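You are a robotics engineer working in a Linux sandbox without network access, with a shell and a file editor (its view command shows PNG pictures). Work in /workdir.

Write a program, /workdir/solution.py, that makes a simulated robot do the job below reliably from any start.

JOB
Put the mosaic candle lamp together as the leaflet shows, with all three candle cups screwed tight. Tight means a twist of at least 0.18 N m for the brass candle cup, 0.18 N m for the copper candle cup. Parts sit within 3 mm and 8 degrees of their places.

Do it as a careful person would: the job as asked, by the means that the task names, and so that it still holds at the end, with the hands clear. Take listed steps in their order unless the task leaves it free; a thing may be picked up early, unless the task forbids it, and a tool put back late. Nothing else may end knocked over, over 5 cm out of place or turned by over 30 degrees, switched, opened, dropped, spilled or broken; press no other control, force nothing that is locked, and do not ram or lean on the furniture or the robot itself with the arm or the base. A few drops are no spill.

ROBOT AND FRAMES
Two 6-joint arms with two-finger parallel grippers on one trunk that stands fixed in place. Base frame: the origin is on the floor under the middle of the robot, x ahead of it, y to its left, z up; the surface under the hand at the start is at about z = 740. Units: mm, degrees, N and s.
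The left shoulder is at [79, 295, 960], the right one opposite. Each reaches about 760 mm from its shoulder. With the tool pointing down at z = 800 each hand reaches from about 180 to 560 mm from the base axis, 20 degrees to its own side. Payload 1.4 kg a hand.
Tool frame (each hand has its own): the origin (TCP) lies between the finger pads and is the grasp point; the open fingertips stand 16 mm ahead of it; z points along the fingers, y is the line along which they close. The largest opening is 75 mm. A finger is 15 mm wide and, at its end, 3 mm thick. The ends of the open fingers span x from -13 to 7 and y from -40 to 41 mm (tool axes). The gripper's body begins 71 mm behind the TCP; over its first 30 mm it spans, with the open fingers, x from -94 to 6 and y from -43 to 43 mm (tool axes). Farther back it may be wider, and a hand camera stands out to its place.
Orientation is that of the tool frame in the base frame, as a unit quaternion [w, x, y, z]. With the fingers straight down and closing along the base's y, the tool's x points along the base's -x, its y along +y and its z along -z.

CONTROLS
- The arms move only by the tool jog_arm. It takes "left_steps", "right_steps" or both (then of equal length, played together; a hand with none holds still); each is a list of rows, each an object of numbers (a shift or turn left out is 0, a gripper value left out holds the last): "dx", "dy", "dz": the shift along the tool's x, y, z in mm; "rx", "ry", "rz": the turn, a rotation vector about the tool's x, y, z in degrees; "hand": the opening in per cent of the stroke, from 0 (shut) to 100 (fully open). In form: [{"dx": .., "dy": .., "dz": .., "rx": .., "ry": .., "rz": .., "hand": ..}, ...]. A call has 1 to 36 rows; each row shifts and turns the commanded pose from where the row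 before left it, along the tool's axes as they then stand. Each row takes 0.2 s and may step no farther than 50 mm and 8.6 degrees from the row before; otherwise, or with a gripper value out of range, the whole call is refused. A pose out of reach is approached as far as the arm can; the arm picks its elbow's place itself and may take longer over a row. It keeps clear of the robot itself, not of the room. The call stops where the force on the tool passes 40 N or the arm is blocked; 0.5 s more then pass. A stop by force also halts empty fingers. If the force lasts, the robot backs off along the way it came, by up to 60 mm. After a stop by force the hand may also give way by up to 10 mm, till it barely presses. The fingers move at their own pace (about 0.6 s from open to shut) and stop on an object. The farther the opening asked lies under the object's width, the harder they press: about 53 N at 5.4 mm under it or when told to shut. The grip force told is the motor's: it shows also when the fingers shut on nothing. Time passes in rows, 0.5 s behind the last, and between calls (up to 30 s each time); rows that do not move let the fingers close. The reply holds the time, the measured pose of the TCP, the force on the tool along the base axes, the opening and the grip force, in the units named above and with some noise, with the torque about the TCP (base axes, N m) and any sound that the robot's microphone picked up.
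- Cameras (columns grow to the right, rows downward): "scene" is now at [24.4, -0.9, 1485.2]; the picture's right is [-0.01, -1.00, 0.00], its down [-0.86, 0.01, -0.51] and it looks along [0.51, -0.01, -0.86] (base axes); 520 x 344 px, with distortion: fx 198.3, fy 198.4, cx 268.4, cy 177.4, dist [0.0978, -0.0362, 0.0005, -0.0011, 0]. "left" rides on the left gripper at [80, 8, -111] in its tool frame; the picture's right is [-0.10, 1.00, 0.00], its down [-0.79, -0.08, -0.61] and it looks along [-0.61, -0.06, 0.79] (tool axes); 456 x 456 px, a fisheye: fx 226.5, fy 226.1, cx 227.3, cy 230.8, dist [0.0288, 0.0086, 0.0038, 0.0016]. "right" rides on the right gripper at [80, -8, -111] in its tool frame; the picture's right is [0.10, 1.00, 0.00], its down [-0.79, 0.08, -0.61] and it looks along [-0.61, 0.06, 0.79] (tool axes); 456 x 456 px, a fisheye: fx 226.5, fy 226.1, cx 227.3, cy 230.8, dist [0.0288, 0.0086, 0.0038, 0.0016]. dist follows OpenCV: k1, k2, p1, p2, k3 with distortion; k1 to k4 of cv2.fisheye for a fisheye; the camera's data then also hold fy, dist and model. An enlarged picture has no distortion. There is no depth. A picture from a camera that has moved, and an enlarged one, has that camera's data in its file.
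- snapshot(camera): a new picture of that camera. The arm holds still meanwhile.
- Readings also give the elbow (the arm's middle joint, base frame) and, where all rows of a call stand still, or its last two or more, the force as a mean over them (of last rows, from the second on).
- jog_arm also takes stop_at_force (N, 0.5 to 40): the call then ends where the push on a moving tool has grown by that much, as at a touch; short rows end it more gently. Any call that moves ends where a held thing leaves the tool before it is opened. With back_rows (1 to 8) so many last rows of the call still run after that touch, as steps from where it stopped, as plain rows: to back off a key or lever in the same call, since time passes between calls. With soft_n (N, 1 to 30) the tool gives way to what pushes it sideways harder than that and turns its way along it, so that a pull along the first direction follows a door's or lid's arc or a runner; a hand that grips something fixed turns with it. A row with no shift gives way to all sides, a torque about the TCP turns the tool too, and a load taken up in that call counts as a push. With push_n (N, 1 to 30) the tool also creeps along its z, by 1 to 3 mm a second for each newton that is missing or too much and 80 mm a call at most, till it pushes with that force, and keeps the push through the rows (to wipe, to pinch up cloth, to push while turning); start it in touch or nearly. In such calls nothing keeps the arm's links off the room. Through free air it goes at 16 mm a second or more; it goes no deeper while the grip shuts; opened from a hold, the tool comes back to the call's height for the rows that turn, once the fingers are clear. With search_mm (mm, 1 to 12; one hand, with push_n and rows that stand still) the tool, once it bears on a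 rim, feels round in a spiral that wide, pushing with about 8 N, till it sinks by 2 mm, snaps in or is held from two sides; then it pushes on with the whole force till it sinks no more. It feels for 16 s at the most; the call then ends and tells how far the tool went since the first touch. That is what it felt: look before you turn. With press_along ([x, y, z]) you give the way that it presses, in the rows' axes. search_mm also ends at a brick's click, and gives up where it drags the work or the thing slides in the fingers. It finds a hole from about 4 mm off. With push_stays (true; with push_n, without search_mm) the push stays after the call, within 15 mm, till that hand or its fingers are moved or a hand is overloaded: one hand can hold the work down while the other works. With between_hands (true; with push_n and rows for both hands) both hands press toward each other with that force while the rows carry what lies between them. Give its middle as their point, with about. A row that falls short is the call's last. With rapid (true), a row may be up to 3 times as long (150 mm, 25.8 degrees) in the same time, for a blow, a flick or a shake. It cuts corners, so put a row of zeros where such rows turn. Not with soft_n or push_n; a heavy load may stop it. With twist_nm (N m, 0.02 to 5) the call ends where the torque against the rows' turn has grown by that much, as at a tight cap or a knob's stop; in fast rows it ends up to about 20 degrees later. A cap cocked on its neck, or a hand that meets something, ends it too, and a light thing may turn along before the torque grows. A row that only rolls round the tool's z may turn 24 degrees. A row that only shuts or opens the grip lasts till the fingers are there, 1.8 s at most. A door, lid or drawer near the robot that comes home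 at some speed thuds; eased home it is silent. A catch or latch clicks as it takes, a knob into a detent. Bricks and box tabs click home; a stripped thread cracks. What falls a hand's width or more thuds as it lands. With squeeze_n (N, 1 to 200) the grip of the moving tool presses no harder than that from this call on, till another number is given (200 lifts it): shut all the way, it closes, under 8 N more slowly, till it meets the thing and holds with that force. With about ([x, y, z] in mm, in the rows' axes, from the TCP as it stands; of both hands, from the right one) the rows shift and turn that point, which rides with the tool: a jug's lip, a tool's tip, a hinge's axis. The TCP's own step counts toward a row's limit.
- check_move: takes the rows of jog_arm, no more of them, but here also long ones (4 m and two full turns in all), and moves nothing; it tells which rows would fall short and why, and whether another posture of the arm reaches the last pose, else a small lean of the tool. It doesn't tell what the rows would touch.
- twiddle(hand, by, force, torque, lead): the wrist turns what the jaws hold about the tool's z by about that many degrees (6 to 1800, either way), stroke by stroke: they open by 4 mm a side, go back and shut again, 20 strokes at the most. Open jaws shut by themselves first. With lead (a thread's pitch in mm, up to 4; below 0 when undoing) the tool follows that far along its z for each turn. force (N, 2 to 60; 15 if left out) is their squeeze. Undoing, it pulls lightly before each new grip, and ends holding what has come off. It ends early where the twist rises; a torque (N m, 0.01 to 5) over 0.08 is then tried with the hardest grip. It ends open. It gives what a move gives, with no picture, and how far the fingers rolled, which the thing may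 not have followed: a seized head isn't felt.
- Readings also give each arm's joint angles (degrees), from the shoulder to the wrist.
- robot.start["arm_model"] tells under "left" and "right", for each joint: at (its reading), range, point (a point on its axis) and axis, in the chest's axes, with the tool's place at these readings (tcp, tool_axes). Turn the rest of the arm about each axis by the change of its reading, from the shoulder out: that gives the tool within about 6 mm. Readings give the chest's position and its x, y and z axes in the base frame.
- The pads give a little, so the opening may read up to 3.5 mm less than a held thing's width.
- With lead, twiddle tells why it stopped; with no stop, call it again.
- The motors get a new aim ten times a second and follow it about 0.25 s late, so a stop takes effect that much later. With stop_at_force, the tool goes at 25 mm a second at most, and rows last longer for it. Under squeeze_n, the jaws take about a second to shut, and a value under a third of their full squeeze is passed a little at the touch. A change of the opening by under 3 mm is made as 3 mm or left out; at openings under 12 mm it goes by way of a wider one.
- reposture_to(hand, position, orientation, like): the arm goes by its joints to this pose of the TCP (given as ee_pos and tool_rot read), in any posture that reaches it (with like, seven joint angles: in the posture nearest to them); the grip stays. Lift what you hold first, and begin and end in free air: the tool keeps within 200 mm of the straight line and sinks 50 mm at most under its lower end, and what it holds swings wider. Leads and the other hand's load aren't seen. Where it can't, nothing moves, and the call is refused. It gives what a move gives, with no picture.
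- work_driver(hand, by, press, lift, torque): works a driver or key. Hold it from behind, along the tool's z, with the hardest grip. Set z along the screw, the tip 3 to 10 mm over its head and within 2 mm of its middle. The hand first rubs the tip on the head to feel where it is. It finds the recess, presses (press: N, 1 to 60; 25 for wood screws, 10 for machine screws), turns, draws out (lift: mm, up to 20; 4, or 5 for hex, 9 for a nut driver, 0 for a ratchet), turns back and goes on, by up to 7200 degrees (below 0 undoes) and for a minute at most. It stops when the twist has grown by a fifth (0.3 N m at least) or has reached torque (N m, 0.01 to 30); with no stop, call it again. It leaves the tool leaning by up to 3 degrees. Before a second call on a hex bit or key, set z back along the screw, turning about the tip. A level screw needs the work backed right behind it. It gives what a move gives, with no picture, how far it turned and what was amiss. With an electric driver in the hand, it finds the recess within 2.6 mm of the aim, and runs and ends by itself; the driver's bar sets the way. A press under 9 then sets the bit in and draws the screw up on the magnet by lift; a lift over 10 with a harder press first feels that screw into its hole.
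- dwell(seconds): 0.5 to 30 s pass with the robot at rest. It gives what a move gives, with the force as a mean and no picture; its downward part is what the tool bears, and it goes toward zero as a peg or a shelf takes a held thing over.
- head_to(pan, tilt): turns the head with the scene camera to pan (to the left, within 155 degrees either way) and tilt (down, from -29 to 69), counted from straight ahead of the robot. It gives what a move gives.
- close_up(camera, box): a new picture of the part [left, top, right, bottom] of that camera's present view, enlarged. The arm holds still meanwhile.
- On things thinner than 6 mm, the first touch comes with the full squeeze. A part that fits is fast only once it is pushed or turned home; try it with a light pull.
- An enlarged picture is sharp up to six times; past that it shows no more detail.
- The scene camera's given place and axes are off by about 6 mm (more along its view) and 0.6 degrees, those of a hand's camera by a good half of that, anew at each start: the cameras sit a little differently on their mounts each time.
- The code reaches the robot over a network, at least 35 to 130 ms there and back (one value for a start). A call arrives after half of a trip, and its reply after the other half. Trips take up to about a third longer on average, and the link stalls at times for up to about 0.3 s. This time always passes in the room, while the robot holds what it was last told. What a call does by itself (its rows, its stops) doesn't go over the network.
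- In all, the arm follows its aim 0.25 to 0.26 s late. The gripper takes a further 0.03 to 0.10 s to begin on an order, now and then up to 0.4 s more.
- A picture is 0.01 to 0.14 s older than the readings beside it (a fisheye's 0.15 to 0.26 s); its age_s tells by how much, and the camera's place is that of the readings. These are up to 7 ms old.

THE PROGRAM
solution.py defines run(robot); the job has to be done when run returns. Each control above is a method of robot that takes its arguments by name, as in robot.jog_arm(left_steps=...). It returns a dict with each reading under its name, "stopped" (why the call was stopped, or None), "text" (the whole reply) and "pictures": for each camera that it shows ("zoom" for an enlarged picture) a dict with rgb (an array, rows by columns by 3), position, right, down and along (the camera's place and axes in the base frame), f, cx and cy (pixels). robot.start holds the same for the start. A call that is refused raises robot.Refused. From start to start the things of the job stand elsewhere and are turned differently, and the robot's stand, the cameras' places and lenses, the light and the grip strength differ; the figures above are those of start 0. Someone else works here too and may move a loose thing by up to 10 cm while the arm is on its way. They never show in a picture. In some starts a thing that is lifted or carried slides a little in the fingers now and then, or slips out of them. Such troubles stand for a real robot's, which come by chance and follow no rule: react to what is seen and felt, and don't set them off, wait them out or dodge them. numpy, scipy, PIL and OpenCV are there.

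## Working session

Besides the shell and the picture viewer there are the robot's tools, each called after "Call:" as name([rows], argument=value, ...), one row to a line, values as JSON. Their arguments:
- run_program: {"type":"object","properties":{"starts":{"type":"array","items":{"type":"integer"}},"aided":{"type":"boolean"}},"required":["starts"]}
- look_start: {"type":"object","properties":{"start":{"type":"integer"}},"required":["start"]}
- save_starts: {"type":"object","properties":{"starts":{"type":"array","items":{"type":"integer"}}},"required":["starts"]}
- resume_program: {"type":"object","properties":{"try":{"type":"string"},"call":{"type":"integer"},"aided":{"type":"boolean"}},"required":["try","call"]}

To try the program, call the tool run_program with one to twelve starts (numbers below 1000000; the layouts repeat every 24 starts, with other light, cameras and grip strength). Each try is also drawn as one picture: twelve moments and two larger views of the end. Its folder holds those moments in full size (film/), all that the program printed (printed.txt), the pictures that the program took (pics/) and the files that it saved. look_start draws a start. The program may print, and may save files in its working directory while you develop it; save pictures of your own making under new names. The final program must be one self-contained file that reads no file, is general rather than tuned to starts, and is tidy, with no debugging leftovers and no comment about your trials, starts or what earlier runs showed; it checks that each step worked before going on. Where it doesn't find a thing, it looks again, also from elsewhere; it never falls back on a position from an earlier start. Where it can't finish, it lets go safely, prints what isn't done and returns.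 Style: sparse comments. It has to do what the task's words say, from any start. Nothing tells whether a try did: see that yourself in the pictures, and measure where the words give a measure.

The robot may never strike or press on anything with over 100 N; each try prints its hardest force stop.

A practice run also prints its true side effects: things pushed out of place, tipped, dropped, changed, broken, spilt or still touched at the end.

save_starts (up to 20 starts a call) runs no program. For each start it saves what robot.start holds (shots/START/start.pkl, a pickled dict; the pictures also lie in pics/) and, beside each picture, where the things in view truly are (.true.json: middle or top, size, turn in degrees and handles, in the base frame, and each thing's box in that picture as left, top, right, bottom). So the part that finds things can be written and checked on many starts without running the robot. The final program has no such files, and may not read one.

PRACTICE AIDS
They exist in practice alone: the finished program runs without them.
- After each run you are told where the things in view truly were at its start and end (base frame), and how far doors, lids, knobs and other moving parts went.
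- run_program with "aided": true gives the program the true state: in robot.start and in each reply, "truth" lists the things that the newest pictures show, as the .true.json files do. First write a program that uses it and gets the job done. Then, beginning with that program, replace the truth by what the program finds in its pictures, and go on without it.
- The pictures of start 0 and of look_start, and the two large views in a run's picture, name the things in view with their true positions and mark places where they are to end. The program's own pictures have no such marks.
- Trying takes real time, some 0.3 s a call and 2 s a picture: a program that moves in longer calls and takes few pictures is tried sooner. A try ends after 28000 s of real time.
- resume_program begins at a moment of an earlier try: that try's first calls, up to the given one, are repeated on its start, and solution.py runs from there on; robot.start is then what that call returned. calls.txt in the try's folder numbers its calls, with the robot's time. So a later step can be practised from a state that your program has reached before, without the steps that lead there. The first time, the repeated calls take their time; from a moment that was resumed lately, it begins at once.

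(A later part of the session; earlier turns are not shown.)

```bash
cd /workdir; cat src/62_scan.py src/65_space.py
```

```text
# ---------------------------------------------------------------- finding things on the table

CHART_TOP, CHART_SIZE = np.array([950.0, 760]), np.array([800, 1520])


def disc(r):
    return cv2.getStructuringElement(cv2.MORPH_ELLIPSE, (2 * r + 1,) * 2)


def morph(mask, how, kernel):
    return cv2.morphologyEx(mask.astype(np.uint8), how, kernel) > 0


def on_table(rows, columns):
    return np.stack(np.broadcast_arrays(CHART_TOP[0] - rows, CHART_TOP[1] - columns, TABLE), -1)


class Chart(View):
    """Views from one place, redrawn as if the camera looked straight down, at a pixel a millimetre."""

    def __init__(self, views):
        first, eye = views[0], views[0].eye
        coarse = on_table(*np.indices(CHART_SIZE // 4) * 4 + 1.5)
        steep = norm(coarse[..., :2] - eye[:2], axis=-1) < 1.5 * (eye[2] - TABLE)
        rgb, self.valid = np.zeros((*CHART_SIZE, 3), np.uint8), np.zeros(CHART_SIZE, bool)
        for view in views:
            seen = steep.copy()
            seen[steep] = view.shows(coarse[steep], 3)
            seen = cv2.resize(seen.astype(np.float32), None, fx=4, fy=4) > .8
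            rgb[seen] = sample(view.rgb, cv2.resize(view.project(coarse), None, fx=4, fy=4))[seen]
            self.valid |= seen
        cy, cx = CHART_TOP - eye[:2]
        super().__init__(dict(rgb=rgb, position=eye, right=-EY, down=-EX, along=-EZ, f=eye[2] - TABLE, cx=cx, cy=cy), screens=first.screens)
        mount = inv(first.T) @ self.T
        self.slot, self.model = first.slot, lambda x: first.model(x) @ mount
        self.read_colours()

    def read_colours(self):
        """Tint is redness, greenness and brightness against the bare table near by."""
        logs = np.log(cv2.GaussianBlur(self.rgb.astype(np.float32), (0, 0), .8) + 6)
        tint = logs @ np.array([[1, 0, -1], [-.5, 1, -.5], [.33, .33, .33]], np.float32).T
        inner = np.s_[150:720:3, 230:1290:3]
        if self.valid[inner].any():
            tint -= np.median(tint[inner][self.valid[inner]], axis=0)
        bare = (self.valid & (np.abs(tint) < [.2, .08, .6]).all(-1))[::4, ::4, None].astype(np.float32)
        ground = cv2.GaussianBlur(np.dstack([tint[::4, ::4] * bare, bare]), (0, 0), 10)
        self.tint = tint - cv2.resize(ground[..., :3] / (ground[..., 3:] + .01), None, fx=4, fy=4)
        a, b, light = self.tint.transpose(2, 0, 1)
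        dark = 1 - light.clip(max=0)
        solid = (a / .2 / dark) ** 2 + (b / .09 / dark) ** 2 + (light.clip(0) / .35) ** 2 > 1
        solid = morph(morph(solid & self.valid, cv2.MORPH_CLOSE, disc(2)), cv2.MORPH_OPEN, disc(2))
        _, labels, stats, _ = cv2.connectedComponentsWithStats((~solid).astype(np.uint8))
        self.solid = solid | (stats[:, cv2.CC_STAT_AREA] < 1500)[labels]

    def draw(self, bodies, mask=None, corner=(0, 0)):
        """Adds what the bodies cover to the mask."""
        mask = np.zeros(CHART_SIZE, np.uint8) if mask is None else mask
        for shape, T in bodies:
            for piece in shape.pieces:
                X = apply(T, piece)
                X[:, 2] = X[:, 2].clip(max=self.eye[2] - 15)
                cv2.fillConvexPoly(mask, cv2.convexHull(np.round((self.project(X) - corner) * 8).astype(np.int32)), 1, shift=3)
        return mask

    def table_top(self):
        _, labels, stats, _ = cv2.connectedComponentsWithStats(morph(self.valid & ~self.solid, cv2.MORPH_OPEN, disc(20)).astype(np.uint8))
        bare = labels == 1 + stats[1:, cv2.CC_STAT_AREA].argmax()
        top = cv2.fillConvexPoly(np.zeros(CHART_SIZE, np.uint8), cv2.convexHull(cv2.findNonZero(bare.astype(np.uint8))), 1)
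        return morph(top, cv2.MORPH_ERODE, disc(6))

    def leaflet(self, top):
        """The standing leaflet, as a wall on its front edge."""
        paper = self.solid & top & (np.abs(self.tint[..., :2] - [.3, .02]) < [.3, .09]).all(-1) & (self.tint[..., 2] > 0)
        paper = morph(morph(paper, cv2.MORPH_CLOSE, disc(12)), cv2.MORPH_OPEN, np.ones((35, 35), np.uint8))
        outlines = cv2.findContours(paper.astype(np.uint8), cv2.RETR_EXTERNAL, cv2.CHAIN_APPROX_NONE)[0]
        if not outlines:
            return []
        X = on_table(*max(outlines, key=cv2.contourArea)[:, 0, ::-1].T)
        depths = [(apply(spin(2, -a), X)[:, 0], a) for a in rad(np.arange(-20, 20.1, .5))]
        turn = spin(2, max(depths, key=lambda each: (each[0] < each[0].min() + 6).sum())[1])
        X = apply(inv(turn), X)
        front = X[X[:, 0] < X[:, 0].min() + 30]
        outward = 90 * np.sign(front[:, 1].mean())
        low, high = front.min(0) + [0, min(outward, 0), 0], front.max(0) + [150, max(outward, 0), 300]
        return [(Block((low - high) / 2 * [1, 1, 0], (high - low) / 2 * [1, 1, 2]), turn @ pose([*(low + high)[:2] / 2, TABLE]))]


# Redness and greenness of the paints.
TINTS = {"brass": (1.1, .21), "copper": (1.1, -.05), "white": (.33, .02), "painted": (-.22, .15), "blue": (.1, -.02), "red": (.85, -.14)}
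# Angles at which a part can rest, the usual one first.
PITCHES = {"foot": (0,), "bar": (0,), "bell": (0, 114, 180), "ball": (0, 90, 180), "column": (0, 90), "pan": (0, 180),
           "cup": (88, 0, 180), "candle": (0, 90), "shade": (0, 90, 180)}


@functools.cache
def resting(kind, pitch):
    T = spin(1, rad(pitch)) @ up(-HEIGHT[kind] / 2)
    return up(-min(apply(T @ offset, piece)[:, 2].min() for shape, offset in SHAPES[kind] for piece in shape.pieces)) @ T


def placements(chart, evidence, blob, kind, colour):
    """Ways in which a part could account for a blob, with their scores."""
    rows, columns = blob
    spot, out = on_table(rows.mean(), columns.mean()), []
    for rank, pitch in enumerate(PITCHES[kind]):
        seat = resting(kind, pitch)
        scale = 1 - (apply(seat, [0, 0, min(HEIGHT[kind] / 2, 12 if kind == "foot" else 99)])[2]) / chart.f
        start = pose([*(chart.eye + (spot - chart.eye) * scale)[:2], TABLE])
        for yaw in range(0, 180, 5 if kind == "bar" else 15 if pitch % 180 else 180):
            T = start @ spin(2, rad(yaw)) @ seat
            bodies = solids(kind, T)[:1 if kind == "foot" else None]
            U = chart.project(np.vstack([apply(P, box_corners(shape.low, shape.high)) for shape, P in bodies]).clip(max=chart.eye + [1e4, 1e4, -15]))
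            corner, size = U.min(0).astype(int) - 8, np.ptp(U, axis=0).astype(int) + 16
            if size.max() > 400:
                break
            shape = chart.draw(bodies, np.zeros(size[::-1], np.uint8), corner)
            if not len(rows) / (30 if len(rows) > 6000 else 8) < shape.sum() < 2.2 * len(rows):
                break
            ring = cv2.dilate(shape, disc(7)) - cv2.dilate(shape, disc(3))
            rx, ry = np.ptp(columns) // 2, np.ptp(rows) // 2
            window = np.ix_(np.arange(corner[1] - ry, corner[1] + size[1] + ry).clip(0, CHART_SIZE[0] - 1),
                            np.arange(corner[0] - rx, corner[0] + size[0] + rx).clip(0, CHART_SIZE[1] - 1))
            e, solid = evidence[window], (evidence[window] > 0).astype(np.float32)
            total = lambda image, mask: cv2.matchTemplate(image, mask.astype(np.float32), cv2.TM_CCORR)
            a, b = (total(chart.tint[..., k][window] * solid, shape) / (total(solid, shape) + 1) - TINTS[colour][k] for k in (0, 1))
            score = total(e, shape) / shape.sum() - total(solid, ring) / ring.sum() - (np.hypot(a / .3, b / .08) - 1).clip(0) / 2
            i, j = np.unravel_index(score.argmax(), score.shape)
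            if score[i, j] < -.1 and kind != "bar":
                break
            out.append((score[i, j] - .2 * (rank > 0), pose([(ry - i) * scale, (rx - j) * scale, 0]) @ T @ inv(seat), seat))
    return sorted(out, key=lambda each: -each[0])


def find(chart, region, wanted, known):
    """Looks for the wanted parts (kind, colour) in the region; known bodies are passed over."""
    wanted, known, found, rated = list(wanted), list(known), [], {}
    while wanted:
        open_ = region & chart.valid & ~morph(chart.draw(known), cv2.MORPH_DILATE, disc(3))
        evidence = np.where(chart.solid, 1, -1).astype(np.float32) * open_
        count, labels, stats, _ = cv2.connectedComponentsWithStats(morph(evidence > 0, cv2.MORPH_OPEN, disc(3)).astype(np.uint8))
        guesses = []
        for k in np.flatnonzero((stats[:, cv2.CC_STAT_AREA] > 200) & (stats[:, cv2.CC_STAT_AREA] < 60000)):
            key = tuple(stats[k])
            if key not in rated:
                blob = np.nonzero(labels == k)
                rated[key] = [guess for part in set(wanted) for guess in confirmed(chart, placements(chart, evidence, blob, *part), part, known)]
            guesses += [guess for guess in rated[key] if guess[1] in wanted]
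        score, part, base, seat = max(guesses, key=lambda guess: guess[0], default=(0,) * 4)
        if score < .9:
            break
        wanted.remove(part)
        found.append((part, base, seat, score))
        known += solids(part[0], base @ seat)
    return found


def confirmed(chart, guesses, part, known):
    """Scores the best placements by their edges too."""
    for score, base, seat in guesses[:2]:
        if score > .3:
            for turn in (0, np.pi) if abs(seat[2, 2]) < .9 else (0,):
                T = base @ spin(2, turn)
                fit = Fit([chart], solids(part[0], T @ seat), T[:3, 3], (2, 2, .01, 1e-4, 1e-4, .1), fixed=known)
                yield score + fit.match, part, fit.M @ T, seat


PARTS = [("foot", "brass"), ("bell", "brass"), ("ball", "painted"), ("bar", "brass"), ("column", "brass"), *[("pan", "brass")] * 3,
         *[("cup", "brass")] * 2, ("cup", "copper"), *[("candle", "white")] * 3, *[("shade", "blue")] * 2, ("shade", "red")]


# ---------------------------------------------------------------- free space

# Upright blocks with rounded corners: x, half length, half width, corner radius, bottom, top.
BLOCKS = {
    "foot": [(0, 0, 0, 72, 0, 12), (0, 0, 0, 66, 12, 17), (0, 0, 0, 50, 17, 25), (0, 0, 0, 22, 25, 32), (0, 4, 4, 0, 32, 114), (0, 0, 0, 4, 114, 173)],
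    "bell": [(0, 0, 0, 21.8, 0, 15), (0, 0, 0, 16, 15, 26)],
    "ball": [(0, 0, 0, 25, 0, 38), (0, 0, 0, 19, 38, 44)],
    "bar": [(0, 95, 7.5, 0, 0, 12), (0, 15, 16, 0, 0, 12), *[(x, 0, 0, r, 0, top) for x in (-95, 95) for r, top in ((16, 12), (4, 25))]],
    "column": [(0, 0, 0, 14, 0, 45)],
    "pan": [(0, 0, 0, 30, 0, 12)],
    "cup": [(0, 0, 0, 14, 0, 34)],
    "candle": [(0, 0, 0, 9.2, 0, 45)],
    "shade": [(0, 0, 0, 30, 0, 62), (0, 0, 0, 26, 62, 80)],
}
# The robot's platform, shoulders and mast: x, y, heading, half length, half width, corner radius, bottom, top.
ROBOT_BODY = np.array([(0, 0, 0, 180, 450, 5, 600, 862), (60, 300, 0, 0, 0, 80, 840, 1030), (60, -300, 0, 0, 0, 80, 840, 1030),
                       (-60, 0, 0, 0, 0, 70, 840, 1500)], float)


def blocks(kind, T, pad=0):
    if T[2, 2] > .9:
        rows = [(*apply(T, [x, 0, 0])[:2], heading(T[:3, 0]), a, b, r, T[2, 3] + z0, T[2, 3] + z1) for x, a, b, r, z0, z1 in BLOCKS[kind]]
    else:
        low, high = EXTENT[kind]
        middle, half = apply(T, (low + high) / 2), (high - low) / 2
        turn = heading(T[:3, 2 if abs(T[2, 2]) < .7 and kind != "bar" else 0])
        a, b, c = np.abs(spin(2, -turn)[:3, :3] @ T[:3, :3]) @ half
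        rows = [(*middle[:2], turn, a, b, 0, middle[2] - c, middle[2] + c)]
    return np.array(rows, float) + [0, 0, 0, 0, 0, pad, -pad, pad]


def skin(kind):
    """Points on a part's outside, as spheres (x, y, z, radius)."""
    out = []
    for x, a, b, r, z0, z1 in BLOCKS[kind]:
        if r:
            turn = np.linspace(0, 2 * np.pi, int(r * .45) + 4, endpoint=False)
            ring = np.c_[x + r * np.cos(turn), r * np.sin(turn)]
        else:
            ring = [(x + u, v) for u in np.linspace(-a, a, int(a / 7) + 2) for v in (-b, b)]
        out += [(*p, z, 0) for p in ring for z in np.linspace(z0, z1, int((z1 - z0) / 25) + 2)]
    return np.array(out, float)


def finger_spheres():
    out = []
    for z in (14.5, 9, 2, -6, -16, -28, -42, -54, -64):
        back = np.interp(-z, [-16, 0, 42, 60], [-6, -14, -50, -94])
        r = np.interp(-z, [-16, 8, 70], [3, 7, 27]) / 2
        for x in np.linspace(7 - min(r, 6), back + min(r, 6), int((7 - back) / (9 - z / 6)) + 2):
            out += [(x, y, z, min(r, 6)) for y in {min(r, 6), 2 * r - min(r, 6)}]
    return np.array(out)


SKIN = {kind: skin(kind) for kind in BLOCKS}
FINGER_SPHERES = finger_spheres()
PALM_SPHERES = np.array(
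    [(x, y, -78, 8) for x in np.linspace(-88, 0, 7) for y in np.linspace(-38, 38, 6)]
    + [(x, y, -92, 12) for x in (-84, -44, -4) for y in (-33, 0, 33)]
    + [(-44, 0, -118, 34), (-44, 0, -180, 72), (86, -6, -120, 14.5), (86, 6, -120, 14.5)]
    + [(x, 0, -128, 8) for x in range(-5, 80, 12)], float)


def hand_spheres(opening):
    finger = FINGER_SPHERES + [0, opening / 2, 0, 0]
    return np.vstack([finger, finger * [1, -1, 1, 1], PALM_SPHERES])


def carried(spheres, T):
    X = apply(T, spheres[:, :3])
    return np.concatenate([X, np.broadcast_to(spheres[:, 3:], X.shape[:-1] + (1,))], -1)


def forearm(side, q):
    elbow, wrist = (F[:, None, :3, 3] for F in frames(side, q)[2:4])
    X = elbow + (wrist - elbow) * np.linspace(0, 1, 5)[:, None]
    return np.concatenate([X, X[..., :1] * 0 + 55], -1)


def gaps(S, rows, far=40):
    """Least distance from each set of spheres to each block, up to far."""
    out, shape = np.full((len(S), len(rows)), float(far)), S.shape[:2]
    x, y, z, size = np.ascontiguousarray(S.reshape(-1, 4).T, np.float32)
    low, owner = z - size, np.repeat(np.arange(shape[0]), shape[1])
    for k, (cx, cy, turn, a, b, r, z0, z1) in enumerate(rows):
        i = np.flatnonzero(low < z1 + far)
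        i = i[np.maximum(np.abs(x[i] - cx), np.abs(y[i] - cy)) - size[i] < a + b + r + far]
        if len(i):
            dx, dy, c, s = x[i] - cx, y[i] - cy, np.cos(turn), np.sin(turn)
            u, v = np.abs(dx * c + dy * s) - a, np.abs(dy * c - dx * s) - b
            flat = np.hypot(u.clip(0), v.clip(0)) + np.maximum(u, v).clip(max=0) - r
            high = np.maximum(z0 - z[i], z[i] - z1)
            np.minimum.at(out[:, k], owner[i], np.hypot(flat.clip(0), high.clip(0)) + np.maximum(flat, high).clip(max=0) - size[i])
    return out


def clearance(S, rows, far=40):
    return gaps(S, rows, far).min(1, initial=far)


def over_table(S):
    return (S[..., 2] - S[..., 3]).min(-1) - TABLE
```

```bash
cd /workdir; cat src/70_plan.py dev/plantest.py
```

```text
# ---------------------------------------------------------------- choosing grips and places

NEVER = 1e3
TRAIL = 150.0  # a towed bar swings about a point this far behind the hand
TURNS = spin(2, rad(np.arange(0, 360, 10.0)))
TURNS_LYING = rad([-110, -50, 0, 50, 110, 180])
# The leaflet's steps: part, colour, side of the lamp, height of its seat, height of what it has to pass over.
STEPS = [("bell", "brass", 0, 32, 173), ("ball", "painted", 0, 58, 173), ("bar", "brass", 0, 102, 173), ("column", "brass", 0, 114, 173),
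         ("pan", "brass", 1, 114, 127), ("pan", "brass", -1, 114, 127), ("pan", "brass", 0, 159, 173),
         ("cup", "brass", 1, 117, 127), ("cup", "brass", -1, 117, 127), ("cup", "copper", 0, 162, 173),
         ("candle", "white", 1, 133, 151), ("candle", "white", -1, 133, 151), ("candle", "white", 0, 178, 196),
         ("shade", "blue", 1, 117, 181), ("shade", "blue", -1, 117, 181), ("shade", "red", 0, 162, 226)]
# Per kind: height on the part, the point along the finger that meets it, and the width there.
HOLDS = {
    "foot": [(90, 0, 8), (104, 0, 8)],
    "bell": [(5, 11, 43)],
    "ball": [(22, 0, 50), (24, 10, 50)],
    "bar": [(6, 11, 32)],
    "column": [(22, 0, 28), (40, 9, 28)],
    "pan": [(7, 11, 59.5)],
    "cup": [(22, 8, 27)],
    "candle": [(32, 9, 18), (35, 12, 18)],
    "shade": [(39, 0, 60), (76, 9, 45)],
}
# Tilts of the hand with which a part may go onto the lamp: least, best, most.
FITTING_TILT = {"bell": (-30, -22, -15), "ball": (-30, -20, -10), "bar": (-15, -5, 0), "column": (-10, 5, 30), "pan": (-15, 0, 35),
                "candle": (-15, 0, 42), "shade": (-10, 10, 60)}


class Grip:
    """A way of holding a part: T is the tool's pose in the part's frame."""

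    def __init__(self, T, width, cost=0.0, fitting=NEVER, spare=14):
        self.T, self.width, self.cost, self.fitting = T, width, cost, fitting
        self.opening = min(width + spare, STROKE)


class Move:
    """One carrying of a part: hold is the tool's pose on the part, place the tool's pose at the end,
    goal the part's."""

    def __init__(self, cost, arm, grip, hold, place, goal, final=False):
        self.cost, self.arm, self.grip, self.hold, self.place, self.goal, self.final = cost, arm, grip, hold, place, goal, final


def pinch(height, tilt, depth, middle=1):
    return up(height) @ aimed(0, rad(tilt)) @ pose([-middle, 0, -depth])


def off_floor(T, floor=2):
    return up(max(0, floor - (apply(T, FINGER_SPHERES[:, :3])[:, 2] - FINGER_SPHERES[:, 3]).min())) @ T


def grips(kind):
    out = [Grip(pinch(27, 0, 0, 0), 28, 0, 0)] if kind == "cup" else []
    low, best, high = FITTING_TILT.get(kind, (0, 0, -1))
    for k, (height, depth, width) in enumerate(HOLDS[kind]):
        for tilt in {best, -30, -15, 0, 15, 30, 42, 50, 56, 61, 66, 72}:
            fitting = abs(tilt - best) / 25 if k == 0 and low <= tilt <= high else NEVER
            out.append(Grip(off_floor(pinch(height, tilt, depth)), width, k + abs(tilt) / 100, fitting))
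    return out


def lying_grips(kind):
    height, _, width = HOLDS[kind][0]
    depth, length = 12 if kind == "candle" else 8, HEIGHT[kind]
    out = [Grip(pinch(height, way * tilt, depth), width, abs(tilt - 90) / 200, spare=20)
           for tilt in (140, 125, 110, 90, 70, 55, 48, 44, 40) for way in (1, -1)]
    out += [Grip(pinch(length / 2 + way * (length / 2 - 8), 90 - way * tilt, 11), width, 2, spare=26) for tilt in (45, 52, 56) for way in (1, -1)]
    if kind == "cup":
        ends = up(length / 2) @ spin(1, -np.pi / 2)
        out += [Grip(ends @ spin(2, turn) @ pinch(0, tilt, depth), length, 1.5) for tilt in (0, 25, 45, 54) for turn in rad([-90, 90])]
    return out


def towing_grips():
    """Grips on the bar's +x end: by the disc, or else by the stud."""
    end = pose([ARM_REACH, 0, 0])
    return [Grip(end @ spin(2, rad(turn + flip)) @ off_floor(pinch(6, tilt, 11)), 32, abs(turn) / 60)
            for turn in (-30, -15, 0, 15, 30) for flip in (0, 180) for tilt in (15, 30, 42, 50)] + [
        Grip(end @ turn @ off_floor(pinch(19, tilt, 11), 14), 8, 2) for turn in TURNS[::2] for tilt in (30, 42, 50, 56)]


def likenesses(kind, T):
    """Poses that a part at T may be taken to have, and what each costs."""
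    if kind == "bar":
        return T @ TURNS[::18], np.zeros(2)
    if abs(T[2, 2]) > .9:
        return T @ TURNS, np.abs(wrap(np.arange(0, 360, 10), 90)) / 30 * (kind == "foot")
    level = T @ spin(2, heading(T[2, :2])) @ TURNS[::18]
    middle = apply(T, [0, 0, HEIGHT[kind] / 2])
    askew = np.array([0, -20, 20, -35, 35])
    return np.vstack([nudge(np.r_[np.zeros(5), rad(a)], middle) @ level for a in askew]), np.repeat(np.abs(askew) / 4, 2)


def effort(arm, tools, opening, rows, lifts, care=1):
    """Cost of having the tool at each of these poses and at these heights above them."""
    cost, hand = np.full(len(tools), NEVER), hand_spheres(opening)
    poses = up(np.array(lifts, float))[:, None] @ tools
    ok = np.flatnonzero(joints(arm.side, poses)[1].min(0) > -12)
    ok = ok[over_table(carried(hand, tools[ok])) > 1] if len(ok) else ok
    if len(ok):
        q, room = arm.solve(poses[:, ok])
        room = room.min(0)
        ok, q, room = ok[room > 0], q[:, room > 0], room[room > 0]
    if len(ok):
        S = np.concatenate([carried(hand, poses[:, ok].reshape(-1, 4, 4)), forearm(arm.side, q.reshape(-1, 6))], 1)
        clear = clearance(S, rows, 16).reshape(len(lifts), -1).min(0)
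        cost[ok] = np.where(clear > 0, care * 25 / (np.minimum(room, 30) + 3) + 12 / (clear.clip(0) + 2), NEVER)
    return cost


def lifts_for(kind):
    return np.linspace(0, 118 if kind == "foot" else 100, 4)


def across(T):
    """The foot's pose, counted so that its x is the one of its four directions that runs most nearly left."""
    return T @ spin(2, np.pi / 2 + wrap(heading(T[:3, 0]), np.pi / 2) - heading(T[:3, 0]))


def lamp_room(T):
    """The floor space that the finished lamp takes."""
    return np.array([(*T[:2, 3], heading(across(T)[:3, 0]), a, 0, r, TABLE, 1000) for a, r in ((0, 76), (ARM_REACH, 36))])


def lamp_blocks(T):
    return np.vstack([blocks("foot", T, 5)] + [blocks(kind, across(T) @ pose([side * ARM_REACH, 0, z]), 5) for kind, _, side, z, _ in STEPS])


def awkwardness(T):
    return ((T[0, 3] - 288) / 25) ** 2 + (T[1, 3] / 40) ** 2 + (deg(wrap(heading(T[:3, 0]), np.pi / 2)) / 22) ** 2


def hand_space(tools):
    """Blocks round a hand at these poses, to keep other things out of."""
    return np.array([(*apply(T, X)[:2], 0, 0, 0, r, TABLE, 1000) for T in tools for X, r in (([0, 0, 0], 35), ([-44, 0, -90], 65), ([86, 0, -120], 25))])


class Planner:
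    """Knows what is where, and finds ways through it."""

    def __init__(self, rig):
        self.rig, self.things, self.walls, self.foot, self.site = rig, [], [], None, None

    def loose(self):
        return [thing for thing in self.things if thing.carrier is None and thing is not self.foot]

    def lamp(self):
        return [thing for thing in self.things if thing is self.foot or isinstance(thing.carrier, Thing)]

    def rows(self, skip=(), close=()):
        rows = [ROBOT_BODY] + [[(*T[:2, 3], heading(T[:3, 0]), *shape.high[:2], 12, TABLE, TABLE + shape.high[2])] for shape, T in self.walls]
        rows += [blocks(thing.kind, thing.T, 1 if thing in close else 5) for thing in self.things
                 if thing not in skip and not isinstance(thing.carrier, Arm)]
        return np.vstack(rows)

    def touched(self, S, things):
        return [thing for thing in things if clearance(S, blocks(thing.kind, thing.T, 5), 10).min() < 4]

    def ways(self, thing):
        return grips(thing.kind) + ([] if thing.T[2, 2] > .9 else lying_grips(thing.kind))

    def holds(self, kind, T, ways, rows, wanted=True, entry=None):
        """Per arm and grip, the cost of holding a part at T and the best tool pose for it."""
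        rows = np.vstack([rows, blocks(kind, T, 1)])
        lifts = np.linspace(0, entry, 5) if entry else lifts_for(kind)
        poses, extra = likenesses(kind, T)
        costs, tools = np.full((2, len(ways)), NEVER), np.zeros((2, len(ways), 4, 4))
        for a, g in np.argwhere(np.broadcast_to(wanted, costs.shape)):
            cost = effort(self.rig.arms[a], poses @ ways[g].T, ways[g].opening, rows, lifts, 2 if entry else 1) + extra
            costs[a, g], tools[a, g] = cost.min(), poses[cost.argmin()] @ ways[g].T
        return costs, tools

    def spots(self, thing, keep_out):
        """Free places for a part, well within reach and spread out."""
        turns = TURNS[:18:3] if thing.kind == "bar" else TURNS[:1]
        grid = np.stack(np.meshgrid(np.arange(240, 570, 20), np.arange(-460, 470, 20), TABLE), -1).reshape(-1, 3)
        poses = (pose(grid)[:, None] @ turns).reshape(-1, 4, 4)
        room = clearance(carried(SKIN[thing.kind], poses), np.vstack([self.rows([thing]), lamp_room(self.site), *keep_out]), 60)
        away = norm(np.abs(poses[:, :2, 3]) - [340, 230], axis=1)
        out = []
        for k in np.argsort(away / 5 - room):
            if room[k] > 14 and all(norm(poses[k, :2, 3] - T[:2, 3]) > 65 for T in out):
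                out.append(poses[k])
        out = out[:26]
        if thing.T[2, 2] < .9 and len(PITCHES[thing.kind]) > 1 and thing.kind != "pan":
            lying = resting(thing.kind, min(PITCHES[thing.kind], key=lambda pitch: abs(pitch - 90)))
            out += [T @ spin(2, heading(shoulder(np.sign(T[1, 3])) - T[:3, 3]) + turn) @ lying for T in out[:5] for turn in TURNS_LYING]
        return out

    def carry(self, thing, target=None, entry=None, keep_out=()):
        """The next move that brings a part to the target on the lamp, maybe by way of the table.
        Without a target the part is only got out of the way."""
        kind, ways, rows, moves = thing.kind, self.ways(thing), self.rows([thing]), []
        toll, last = np.array([(grip.cost + 4, grip.fitting) for grip in ways]).T
        here, picks = self.holds(kind, thing.T, ways, rows)

        def offer(costs, places, goal, final=False):
            a, g = np.unravel_index(costs.argmin(), costs.shape)
            moves.append(Move(costs[a, g], self.rig.arms[a], ways[g], inv(thing.T) @ picks[a, g], places[a, g], goal, final))

        if target is None:
            rows = np.vstack([rows, lamp_blocks(self.site)])
        else:
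            fits, places = self.holds(kind, target, ways, self.rows([thing], self.lamp()), last < NEVER, entry)
            last = last + fits
            offer(here + toll + last, places, target, True)
        spots = [] if here.min() >= NEVER or moves and moves[0].cost < last.min() + 13 else self.spots(thing, keep_out)
        if spots:
            wanted = ((here < NEVER) | (last < NEVER)).any(0) | (thing.T[2, 2] < .9)
            there, places = map(np.array, zip(*[self.holds(kind, T, ways, rows, wanted) for T in spots]))
            finish = (there + toll + last).min((1, 2)) + [NEVER * (T[2, 2] < .9) for T in spots]
            legs = (there[:, None] + there + toll).min((2, 3))
            for _ in range(2):
                finish = np.minimum(finish, (legs + finish).min(1))
            for k, T in enumerate(spots):
                offer(here + there[k] + toll + finish[k], places[k], T)
        best = min(moves, key=lambda move: move.cost, default=None)
        return best if best and best.cost < NEVER else None

    def crowding(self, thing):
        """The fewest neighbours that keep the hands from a part, and the space that has to be cleared."""
        others, ways = [other for other in self.loose() if other is not thing], self.ways(thing)
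        costs, tools = self.holds(thing.kind, thing.T, ways, self.rows(self.loose()))
        options = []
        for a, g in np.argwhere(costs < NEVER):
            found = self.touched(carried(hand_spheres(ways[g].opening), up(lifts_for(thing.kind)) @ tools[a, g]), others)
            options.append((costs[a, g] + 4 * len(found), found, hand_space([tools[a, g]])))
        return min(options, key=lambda option: option[0], default=(0, [], None))[1:]

    def trapped(self):
        """Parts that could not be reached any more once the lamp stands."""
        rows = np.vstack([self.rows(self.things), lamp_blocks(self.site)])
        return [thing for thing in self.loose() if norm((thing.T - self.site)[:2, 3]) < 240 and thing.kind != "bar"
                and self.holds(thing.kind, thing.T, self.ways(thing), rows)[0].min() > 6]

    def drag(self, thing, ways, paths, costs):
        """The best way to slide a part along one of the paths, the things in its way, and the space it needs."""
        kind, loose, lifts = thing.kind, [other for other in self.loose() if other is not thing], lifts_for(thing.kind)
        fixed, start = self.rows([thing, *loose]), paths[0][0]
        poses, extra = likenesses(kind, start) if kind == "foot" else (start[None], 0)
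        starts = []
        for arm, grip in itertools.product(self.rig.arms, ways):
            cost = effort(arm, poses @ grip.T, grip.opening, np.vstack([fixed, blocks(kind, start)]), lifts) + extra + grip.cost
            starts += [(cost[k], arm, grip, inv(start) @ poses[k] @ grip.T) for k in np.argsort(cost)[:3] if cost[k] < NEVER]
        starts = sorted(starts, key=lambda each: each[0])[:14]
        spaces = [np.vstack([blocks(kind, T)[0] + [0, 0, 0, 0, 0, 9 * (kind == "bar"), 0, 0] for T in path]
                            + ([lamp_room(path[-1])] if kind == "foot" else [])) for path in paths]
        skins = [carried(SKIN[other.kind], other.T[None]) for other in loose]
        blockers = [{other for other, S in zip(loose, skins) if clearance(S, space, 30)[0] < 16} for space in spaces]
        best = (NEVER, None, [], None)
        for k in np.argsort([cost + 4 * len(found) for cost, found in zip(costs, blockers)]) if starts else ():
            if costs[k] + 4 * len(blockers[k]) + starts[0][0] + 2 > best[0]:
                break
            clear = clearance(carried(SKIN[kind], paths[k]), fixed)
            for cost, arm, grip, hold in starts if clear.min() >= min(5, clear[0]) else ():
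                tools = paths[k] @ hold
                cost += costs[k] + effort(arm, tools[-1:], grip.opening, fixed, lifts)[0]
                if cost < best[0] and effort(arm, tools[1:-1:2], grip.width, fixed, [0]).max() < NEVER:
                    S = carried(hand_spheres(grip.opening), np.vstack([tools, up(lifts) @ tools[0], up(lifts) @ tools[-1]]))
                    found = blockers[k] | set(self.touched(S, loose))
                    if cost + 4 * len(found) < best[0]:
                        move = Move(cost, arm, grip, inv(thing.T) @ tools[0], tools[1:], paths[k][-1] @ inv(start) @ thing.T)
                        best = (cost + 4 * len(found), move, [other for other in loose if other in found], np.vstack([spaces[k], hand_space(tools)]))
        return best

    def drag_foot(self):
        """Plans to slide the foot to where both arms can work on the lamp from above."""
        T = self.foot.T
        goals = [pose([x, y, TABLE]) @ spin(2, heading(T[:3, 0]) + rad(turn))
                 for x in (270, 290, 310, 330) for y in range(-60, 61, 30) for turn in range(-45, 46, 15)]
        paths = [between(T, goal, np.linspace(0, 1, 12)) for goal in goals]
        return self.drag(self.foot, grips("foot"), paths, [awkwardness(goal) for goal in goals])[1:]

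    def drag_bar(self, bar):
        """Plans to tow the bar by one end to where a hand can get at its middle."""
        ways, plans = grips("bar"), []
        holds = np.array([turn @ grip.T for grip in ways for turn in TURNS[::18]])
        tolls = np.repeat([5 * (grip.fitting >= NEVER) + grip.cost for grip in ways], 2)
        for start in bar.T @ TURNS[::18]:
            paths, costs = [], []
            for angle, length in itertools.product(rad(np.arange(-105, 106, 15)), range(60, 330, 40)):
                pulled = np.linspace(0, length, 12)
                turned = angle - 2 * np.arctan(np.tan(angle / 2) * np.exp(-pulled / TRAIL))
                path = start @ pose(np.outer(pulled, [np.cos(angle), np.sin(angle), 0]) + EX * ARM_REACH) @ spin(2, turned) @ pose(-EX * ARM_REACH)
                tools = up(np.array([[0], [100]])) @ path[-1] @ holds
                room = np.max([joints(arm.side, tools)[1].min(0) for arm in self.rig.arms], 0)
                cost = np.where(room > 8, 25 / room.clip(8, 30) + tolls, NEVER).min()
                if cost < NEVER and clearance(carried(SKIN["bar"], path[-1:]), lamp_room(self.site))[0] > 15:
                    paths.append(path)
                    costs.append(cost + length / 100)
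            plans += [self.drag(bar, towing_grips(), paths, costs)] if paths else []
        return min(plans, key=lambda plan: plan[0], default=(0, None, [], None))[1:]

    def route(self, arm, goal, opening):
        """Joint angles through which the arm gets to the goal, well over everything on the table."""
        rows = np.vstack([self.rows(), [(500, 0, 0, 900, 900, 0, TABLE, TABLE + (80 if self.things else 175))]])
        spheres = hand_spheres(opening)
        if arm.load:
            spheres = np.vstack([spheres, carried(SKIN[arm.load.kind], arm.load.seat)])

        def clear(a, b):
            q = np.linspace(a, b, int(deg(np.abs(b - a).max()) / 2.5) + 2)
            tools = true_tool(arm.side, q, arm.errors)
            return clearance(np.concatenate([carried(spheres, tools), forearm(arm.side, q)], 1), rows, 16).min()

        folds = [rad([0, -back, back * fold, 0, 0, 0]) for back in (5, 10, 17, 25, 35, 50) for fold in (0, .6, 1.2)]
        ends = []
        for q in (arm.q, goal):
            raised, room = arm.solve(pose([[out, 0, z] for z in (0, 30, 70) for out in (0, 40)][1:]) @ true_tool(arm.side, q, arm.errors))
            least = min(clear(q, q) - 1.5, 12)
            vias = [via for via in (*(q + folds), *raised[room > 0]) if (via > Q_LOW).all() and clear(q, via) >= least]
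            ends.append([(0, q, least)] + [(norm(via - q), via, 12) for via in vias])
        pairs = sorted(itertools.product(*ends), key=lambda pair: pair[0][0] + pair[1][0])
        for floor in (6, 0):
            for (_, a, least_a), (_, b, least_b) in pairs:
                if clear(a, b) >= max(min(least_a, least_b), floor):
                    return [a, b, goal]
        raise Trouble(f"no free way for the {arm.name} arm")
from lib import *
import time
class Dummy:
    def __init__(s,start): s.start=start
def tl(T): return '%d/%d'%(deg(heading(-T[:3,0])),-deg(np.arcsin(T[2,0])))
def sim(n,verbose):
    rig=Rig(Dummy(pickle.load(open(f'/workdir/shots/{n}/start.pkl','rb'))));P=Planner(rig);parts,walls=pickle.load(open(f'/workdir/dev/layout{n}.pkl','rb'))
    P.walls=[(Block(a,b),T) for a,b,T in walls]
    P.things=[Thing(rig.belief,*part,[*base[:2,3],heading(base[:3,0])],seat) for part,base,seat in parts];P.foot=foot=[t for t in P.things if t.kind=='foot'][0]
    log=[];count=[0]
    def setq(arm,q):
        T=frames(arm.side,q)[6];rig.reply=dict(rig.reply);rig.reply[arm.name+'_ee_pos']=T[:3,3];rig.reply[arm.name+'_tool_rot']=np.roll(Rotation.from_matrix(T[:3,:3]).as_quat(),1)
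    def go(arm,T,op):
        q=arm.solve(T)[0]
        try: P.route(arm,q,op)
        except Trouble as e: log.append('NOROUTE %s %s>%s %s'%(arm.name,arm.tool[:3,3].round(),T[:3,3].round(),arm.load))
        setq(arm,q)
    park=lambda a:pose([230,480*a.side,1050])@aimed(rad(45*a.side),rad(20))
    for a in rig.arms: setq(a,a.solve(park(a))[0])
    def put(t,T,seat=HERE): t.seat=seat;rig.belief.x[t.slot]=[*T[:2,3],heading(T[:3,0])]
    def do(t,m,entry=None,drag=False):
        count[0]+=1;a=m.arm;o=[x for x in rig.arms if x is not a][0];go(o,park(o),60);G=t.T@m.hold;h=lifts_for(t.kind)[-1];go(a,up(h)@G,m.grip.opening);E=m.place[-1] if drag else m.place
        log.append(f"{t.kind}{'!' if m.final else '~' if drag else ''}:{a.name[0]} {tl(G)}>{tl(E)}"+('' if m.final else '@%d,%d'%tuple(m.goal[:2,3]))+' w%d %.0f'%(m.grip.width,m.cost))
        if not drag:
            t.carrier,t.seat,a.load=a,inv(m.hold),t;go(a,up(entry if m.final else h)@m.place,m.grip.width)
        else: setq(a,a.solve(up(h)@E)[0])
        a.load=None;t.carrier=None
        if m.final: t.carrier,t.seat=foot,inv(foot.T)@m.goal
        elif m.goal[2,2]>.9: put(t,m.goal)
        else: put(t,m.goal@inv(resting('cup',88)),resting('cup',88))
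    def drag(t,planner):
        for _ in range(8):
            m,bl,space=planner()
            if m is None: log.append('NODRAG '+t.kind);return
            if t is foot: P.site=m.goal;bl=bl+[x for x in P.trapped() if x not in bl]
            if not bl: return do(t,m,drag=True)
            for b in bl: step(b,keep_out=[space])
        log.append('LOOP')
    def step(t,T=None,entry=None,keep_out=(),depth=0):
        for k in range(6):
            m=P.carry(t,T,entry,keep_out)
            if m:
                do(t,m,entry)
                if m.final or T is None: return True
                continue
            bl,space=P.crowding(t)
            if bl and depth<3:
                log.append('crowd:%d 0'%len(bl))
                for b in bl: step(b,keep_out=[*keep_out,space],depth=depth+1)
            elif t.kind=='bar': drag(t,lambda:P.drag_bar(t))
            else: break
        log.append('STUCK %s@%d,%d'%(t.kind,*t.T[:2,3]))
    t0=time.time();P.site=foot.T
    drag(foot,P.drag_foot)
    F=across(foot.T)
    for kind,col,side,z,top in STEPS:
        t=max([t for t in P.loose() if t.kind==kind and col==t.colour],key=lambda t:side*t.T[1,3]);T=F@pose([95*side,0,z])
        if not step(t,T,top-z+22): t.carrier,t.seat=foot,inv(foot.T)@T
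    print(n,'moves',count[0],'%.0fs'%(time.time()-t0),' | '.join(log) if verbose else [l for l in log if l[:2].isupper() or float(l.split()[-1])>36 or '~' in l or 'crowd' in l],flush=True)
for n in sys.argv[2:]: sim(int(n),int(sys.argv[1]))
```

```bash
cd /workdir; cat dev/lib.py dev/exp.py dev/mock.py dev/scantest.py dev/layouts.py dev/mont.py solution.py; ls runs; ls runs/016_start1
```

```text
import glob,pickle,os,sys
_src=''.join(open(f).read() for f in sorted(glob.glob('/workdir/src/*.py')))
open('/tmp/all_src.py','w').write(_src)
exec(compile(_src,'/tmp/all_src.py','exec'))
np.set_printoptions(precision=2,suppress=True,linewidth=170)
def kind_of(n): return [k for k in ('pan','ball','bell','column','cup','candle','shade','foot','bar') if k in n][0]
def tool_of(r,h):
    w,x,y,z=r[h+'_tool_rot'];return pose(r[h+'_ee_pos'],Rotation.from_quat([x,y,z,w]).as_matrix())
def true_pose(t):
    k=kind_of(t['name']);T=pose([*t['centre'][:2],740.])@spin(2,rad(t['yaw']))
    return T
def draw(v,bodies,others=(),sc=2,im=None,col=(255,0,255)):
    if im is None: im=cv2.resize(v.rgb,None,fx=sc,fy=sc,interpolation=cv2.INTER_CUBIC)
    E=outline(v,bodies,others)
    for u in v.project(E[:,:3]): cv2.circle(im,tuple(np.round(((u+.5)*sc-.5)*16).astype(int)),16,col,-1,cv2.LINE_AA,4)
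    return im
def moved(M,B): return [(s,M@T) for s,T in B]
def crop(im,u,n=640):
    x=int(np.clip(u[0]-n/2,0,max(0,im.shape[1]-n)));y=int(np.clip(u[1]-n/2,0,max(0,im.shape[0]-n)));return im[y:y+n,x:x+n]
def save(ims,f='/tmp/a.png',cols=3):
    h=max(i.shape[0] for i in ims);w=max(i.shape[1] for i in ims);W=np.zeros((h*((len(ims)+cols-1)//cols),w*min(cols,len(ims)),3),np.uint8)
    for k,i in enumerate(ims): W[k//cols*h:k//cols*h+i.shape[0],k%cols*w:k%cols*w+i.shape[1]]=i
    cv2.imwrite(f,W[...,::-1])
def load(run): return pickle.load(open(glob.glob(f'/workdir/runs/{run}*/log.pkl')[0],'rb'))
from lib import *
import json,time
class Tap:
    def __init__(s,robot): s.robot=robot;s.start=robot.start;s.Refused=robot.Refused;s.log=[('start',{},robot.start)];s.truth=robot.start.get('truth')
    def __getattr__(s,n):
        def f(**k):
            r=getattr(s.robot,n)(**k);s.log.append((n,k,r));s.truth=r.get('truth') or s.truth
            if r.get('stopped'): say('   STOP',len(s.log)-1,n,r['stopped'])
            return r
        return f
    def save(s): pickle.dump(s.log,open('log.pkl','wb'))
def say(*a):
    with open('notes.txt','a') as f: print(*a,file=f)
def things_from_truth(rig,truth):
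    out=[]
    for t in truth:
        k=kind_of(t['name']);seat=HERE;x=[*t['centre'][:2],rad(t['yaw'])]
        if k=='cup': seat=up(13.5)@spin(1,rad(88))@up(-17)
        th=Thing(rig.belief,k,t['name'].split()[0],x,seat,(.6,.6,.02));out.append(th)
    return out
def tw(v): return np.r_[v[:3],deg(v[3:])].round(2)
def show(name,views,bodies,M=HERE,others=()):
    save([draw(v,moved(M,bodies),others,sc=1.5) for v in views],name+'.png')
def freeze(rig,th,name='state'):
    tap=rig.robot;rig.robot=None;pickle.dump((rig,th),open(name+'.pkl','wb'));rig.robot=tap;say('FROZEN',name,'at call',len(tap.log)-1)
def thaw(tap,path):
    rig,th=pickle.load(open(path,'rb'));rig.robot=tap;return rig,th
class X:
    def __init__(s,rig,th): s.rig,s.th,s.b,s.tap=rig,th,rig.belief,rig.robot
    def near(s,kind,p=(0,0)): return min([t for t in s.th if t.kind==kind],key=lambda t:norm(t.T[:2,3]-p))
    def look(s,arm,t,name,search=0,bodies=None,pts=None,pivot=None,learn=True):
        v=arm.close_up(t.corners(search+4) if pts is None else pts);B=bodies or t.bodies
        oth=[x for o in s.th if o is not t and (bodies is None or o.carrier is not t) for x in o.bodies]
        f=sight(s.b,[v],t,B,t.middle if pivot is None else pivot,oth,search);show(name,[v],B,f.M,oth)
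        say('look',name,'%.2f'%f.match,tw(f.lesson[2]),'sd',tw(np.sqrt(np.diag(f.cov))))
        if f.match>.4 and learn: s.b.learn(*f.lesson)
        return f
    def held(s,arm,t,name,sd=(2,2,2,.03,.03,.03)):
        v=arm.close_up(t.corners(5));f=Fit([v],t.bodies,t.middle,sd,4);show(name,[v],t.bodies,f.M);say('held',name,'%.2f'%f.match,tw(twist(f.M,t.middle)))
        if f.match>.4: t.seat=inv(arm.tool)@f.M@t.T
    def go(s,arm,T):
        q,room=arm.solve(T);assert room>1,(room,deg(q));arm.sweep([q])
    def truth(s,k): return [(t['centre'],t['yaw'],t['tilt']) for t in s.tap.truth if k in t['name']]
    def state(s,arm,T,tag=''): say(tag,'miss',tw(twist(arm.tool@inv(T),T[:3,3])),'F',arm.reading('wrist_force'),arm.reading('ft_torque'),'gap',arm.gap)
import sys,pickle,json,runpy,copy,os
sys.path.insert(0,'/workdir/dev')
from lib import *
class Mock:
    class Refused(Exception): pass
    def __init__(s,n):
        s.start=pickle.load(open(f'/workdir/shots/{n}/start.pkl','rb'));s.start['truth']=json.load(open(f'/workdir/shots/{n}/pics/000_scene.true.json'))['things']
        s.r={k:v for k,v in s.start.items() if k!='pictures'};s.r['left_mean force']=s.r['right_mean force']=[0,0,0];s.calls=0
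        s.mount={h:inv(tool_of(s.r,h))@View(s.start['pictures'][h]).T for h in SIDE}
    def reply(s): s.calls+=1;return copy.deepcopy(s.r)
    def jog_arm(s,**k):
        for h in SIDE:
            T=tool_of(s.r,h)
            assert len(k.get(h+'_steps',[]))<=36
            for w in k.get(h+'_steps',[]):
                d=[w.get(a,0) for a in ('dx','dy','dz')];t=[w.get(a,0) for a in ('rx','ry','rz')]
                assert norm(d)<=50 and (norm(t)<=8.6 or k.get('rapid') or (t[0]==t[1]==0 and abs(t[2])<=24)),w
                T=T@pose(d,Rotation.from_rotvec(rad(t)).as_matrix())
                if joints(SIDE[h],T)[1]<-3: print('mock: unreachable',h,T[:3,3],deg(joints(SIDE[h],T)[0]))
                if 'hand' in w: s.r[h+'_finger_gap']=.75*w['hand']
            s.r[h+'_ee_pos']=list(T[:3,3]);x=Rotation.from_matrix(T[:3,:3]).as_quat();s.r[h+'_tool_rot']=[x[3],*x[:3]]
        return s.reply()
    def pic(s,c):
        p=dict(s.start['pictures'][c]);p['rgb']=p['rgb']*0
        if c in SIDE:
            T=tool_of(s.r,c)@s.mount[c];p.update(position=T[:3,3],right=T[:3,0],down=T[:3,1],along=T[:3,2])
        return p
    def snapshot(s,camera): s.calls+=1;return dict(pictures={camera:s.pic(camera)},truth=s.start['truth'])
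    def close_up(s,camera,box): s.calls+=1;return dict(pictures={'zoom':s.pic(camera)},truth=s.start['truth'])
    def __getattr__(s,n): return lambda **k:s.reply()
if __name__=='__main__':
    os.makedirs('/tmp/mock',exist_ok=True);os.chdir('/tmp/mock')
    for n in sys.argv[1:]:
        if os.path.exists('notes.txt'): os.remove('notes.txt')
        m=Mock(int(n));runpy.run_path('/workdir/solution.py')['run'](m);print(n,m.calls)
from lib import *
class Dummy:
    def __init__(s,start): s.start=start
def charts(run):
    log=load(run);rig=Rig(Dummy(log[0][2]));tiles=[];hands=[]
    for n,k,r in log:
        if 'left_ee_pos' in r: rig.reply=r
        if n=='close_up' and k['camera']=='scene': tiles.append(rig.head.view(r['pictures']['zoom']))
        if n=='snapshot' and k['camera']!='scene': hands.append(rig.arms[k['camera']=='right'].view(r['pictures'][k['camera']]))
    return rig,tiles,hands,log[0][2].get('truth')
def survey_test(run,pic=False):
    import time
    rig,tiles,hands,tr=charts(run);t0=time.time();c=Chart(tiles[:6]);top=c.table_top();wall=c.leaflet(top);F=find(c,top,PARTS,wall)
    out=[];D=[]
    for t in tr:
        k=kind_of(t['name']);m=[f for f in F if f[0][0]==k and (k!='shade' and k!='cup' or f[0][1] in t['name'])]
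        if not m: out.append('MISS '+t['name']);continue
        f=min(m,key=lambda f:norm(f[1][:2,3]-t['centre'][:2]));D.append(f[1][:2,3]-t['centre'][:2])
        if norm(D[-1])>25 or (k=='cup')!=(abs(f[2][2,2])<.9) or f[2][2,2]<-.9: out.append('BAD '+t['name'])
        if k=='cup': out.append('cup yaw %d/%d'%(deg(heading(f[1][:3,0])),t['yaw']))
    print(run,len(F),'%.1fs'%(time.time()-t0),'low',[(f[0][0],round(float(f[3]),2)) for f in F[-3:]],np.mean(D,0),np.std(D,0),out,[(T[:2,3].round()+[s.low[0],0],round(s.high[1]*2),round(deg(heading(T[:3,0])))) for s,T in wall])
    im=c.rgb.copy()
    for f in F: draw(c,solids(f[0][0],f[1]@f[2]),sc=1,im=im)
    m=c.draw(wall)>0;im[m&~morph(m,cv2.MORPH_ERODE,disc(1))]=(0,255,0);im[top&~morph(top,cv2.MORPH_ERODE,disc(1))]=(255,255,0)
    return im,F,wall
if __name__=='__main__':
    ims=[survey_test(r)[0] for r in sys.argv[1:]];save([cv2.resize(i,None,fx=.6,fy=.6,interpolation=cv2.INTER_AREA) for i in ims[:4]],cols=2)
from scantest import *
for run in sys.argv[1:]:
    rig,tiles,hands,tr=charts(run);c=Chart(tiles[:6]);top=c.table_top();wall=c.leaflet(top);F=find(c,top,PARTS,wall)
    A=[];B=[]
    for t in tr:
        f=min(F,key=lambda f:norm(f[1][:2,3]-t['centre'][:2]));A.append(np.r_[f[1][:2,3],1]);B.append(t['centre'][:2])
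    W=np.linalg.lstsq(np.array(A),np.array(B),rcond=None)[0];fix=lambda T:pose([*np.r_[T[:2,3],1]@W,TABLE],T[:3,:3])
    out=[]
    for part,base,seat,sc in F:
        base=fix(base)
        for t in tr:
            if norm(base[:2,3]-t['centre'][:2])<12 and part[0] in('foot','cup'): base=pose(base[:3,3])@spin(2,rad(t['yaw']+180))
        out.append((part,base,seat))
    pickle.dump((out,[(s.low,s.high,fix(T)) for s,T in wall]),open('/workdir/dev/layout%d.pkl'%(int(run.split('start')[1])%24),'wb'))
import sys,glob,os
from PIL import Image,ImageDraw
def mont(files,out='/tmp/a.png',cols=4,size=456):
    rows=(len(files)+cols-1)//cols
    W=Image.new('RGB',(cols*size,rows*size))
    for k,f in enumerate(files):
        i=Image.open(f).convert('RGB');sc=size/max(i.size);i=i.resize((int(i.size[0]*sc),int(i.size[1]*sc)),Image.LANCZOS)
        ImageDraw.Draw(i).text((3,3),os.path.basename(f),fill=(255,255,0))
        W.paste(i,((k%cols)*size,(k//cols)*size))
    W.save(out)
if __name__=='__main__':
    mont(sys.argv[4:],sys.argv[1],int(sys.argv[2]),int(sys.argv[3]))
import sys; sys.path.insert(0,'/workdir/dev')
from exp import *
def run(robot):
    tap=Tap(robot);rig=Rig(tap);b=rig.belief;L,R=rig.arms
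    th=things_from_truth(rig,tap.truth);x=X(rig,th)
    def vis(arm,name,n=3,s=6):
        v=arm.blind_view();c=[t for t in th if t.kind not in('cup','bar','foot') and v.shows(t.corners()).all() and abs(v.project(t.middle)-228).max()<170]
        for i,t in enumerate(sorted(c,key=lambda t:norm(t.middle-v.eye))[:n]): x.look(arm,t,f'{name}{i}',s if i==0 else 5)
    try:
        L.line(up(20)@L.tool);x.go(L,pose([420,300,920])@aimed(0,rad(5)));vis(L,'a',3,25)
        x.go(L,pose([450,300,900])@aimed(rad(-90),rad(-25)));vis(L,'c',2,10)
        x.go(L,pose([520,330,880])@aimed(0,rad(45)));vis(L,'d',2,10)
        L.fingers(30)
        for tilt,yaw,p in ((60,18,(600,475)),(68,18,(600,475)),(76,18,(600,475)),(-58,-80,(330,480))):
            A=pose([*p,740])@aimed(rad(yaw),rad(tilt));z0=-over_table(carried(hand_spheres(30),A))
            x.go(L,up(z0+90)@A);T=up(z0+14)@A;L.line(T,rest=3);L.settle(T,1.5);out=[];zs=L.tool[2,3]
            for k in range(1,18):
                L.shift(T,up(-2)@T,rest=2);S=L.tool;out.append((round(over_table(carried(hand_spheres(30),S)),1),round(S[2,3]-zs+2*k,1),L.reading('wrist_force')[2]))
                if out[-1][1]>8: break
            if tilt==68: rig.head.close_up(apply(L.tool,box_corners([-100,-50,-200],[100,50,20])));R.snapshot()
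            say('touch',tilt,'z0 %.1f'%z0,' '.join('%g/%g/%g'%o for o in out));L.line(up(z0+90)@A)
    finally: tap.save()
002_start1
003_start1
004_start1
005_start3
006_start1
007_start12
007_start17
007_start2
007_start4
008_start17
008_start2
008_start4
009_start17
009_start4
010_start3
011_start3
012_start3
013_start3
014_start3
015_start0
015_start1
015_start2
015_start3
015_start4
015_start5
015_start6
015_start7
015_start8
015_start9
016_start1
a0.png
a1.png
a2.png
c0.png
c1.png
calls.txt
d0.png
d1.png
film
film.png
log.pkl
notes.txt
pics
printed.txt
solution.py
```

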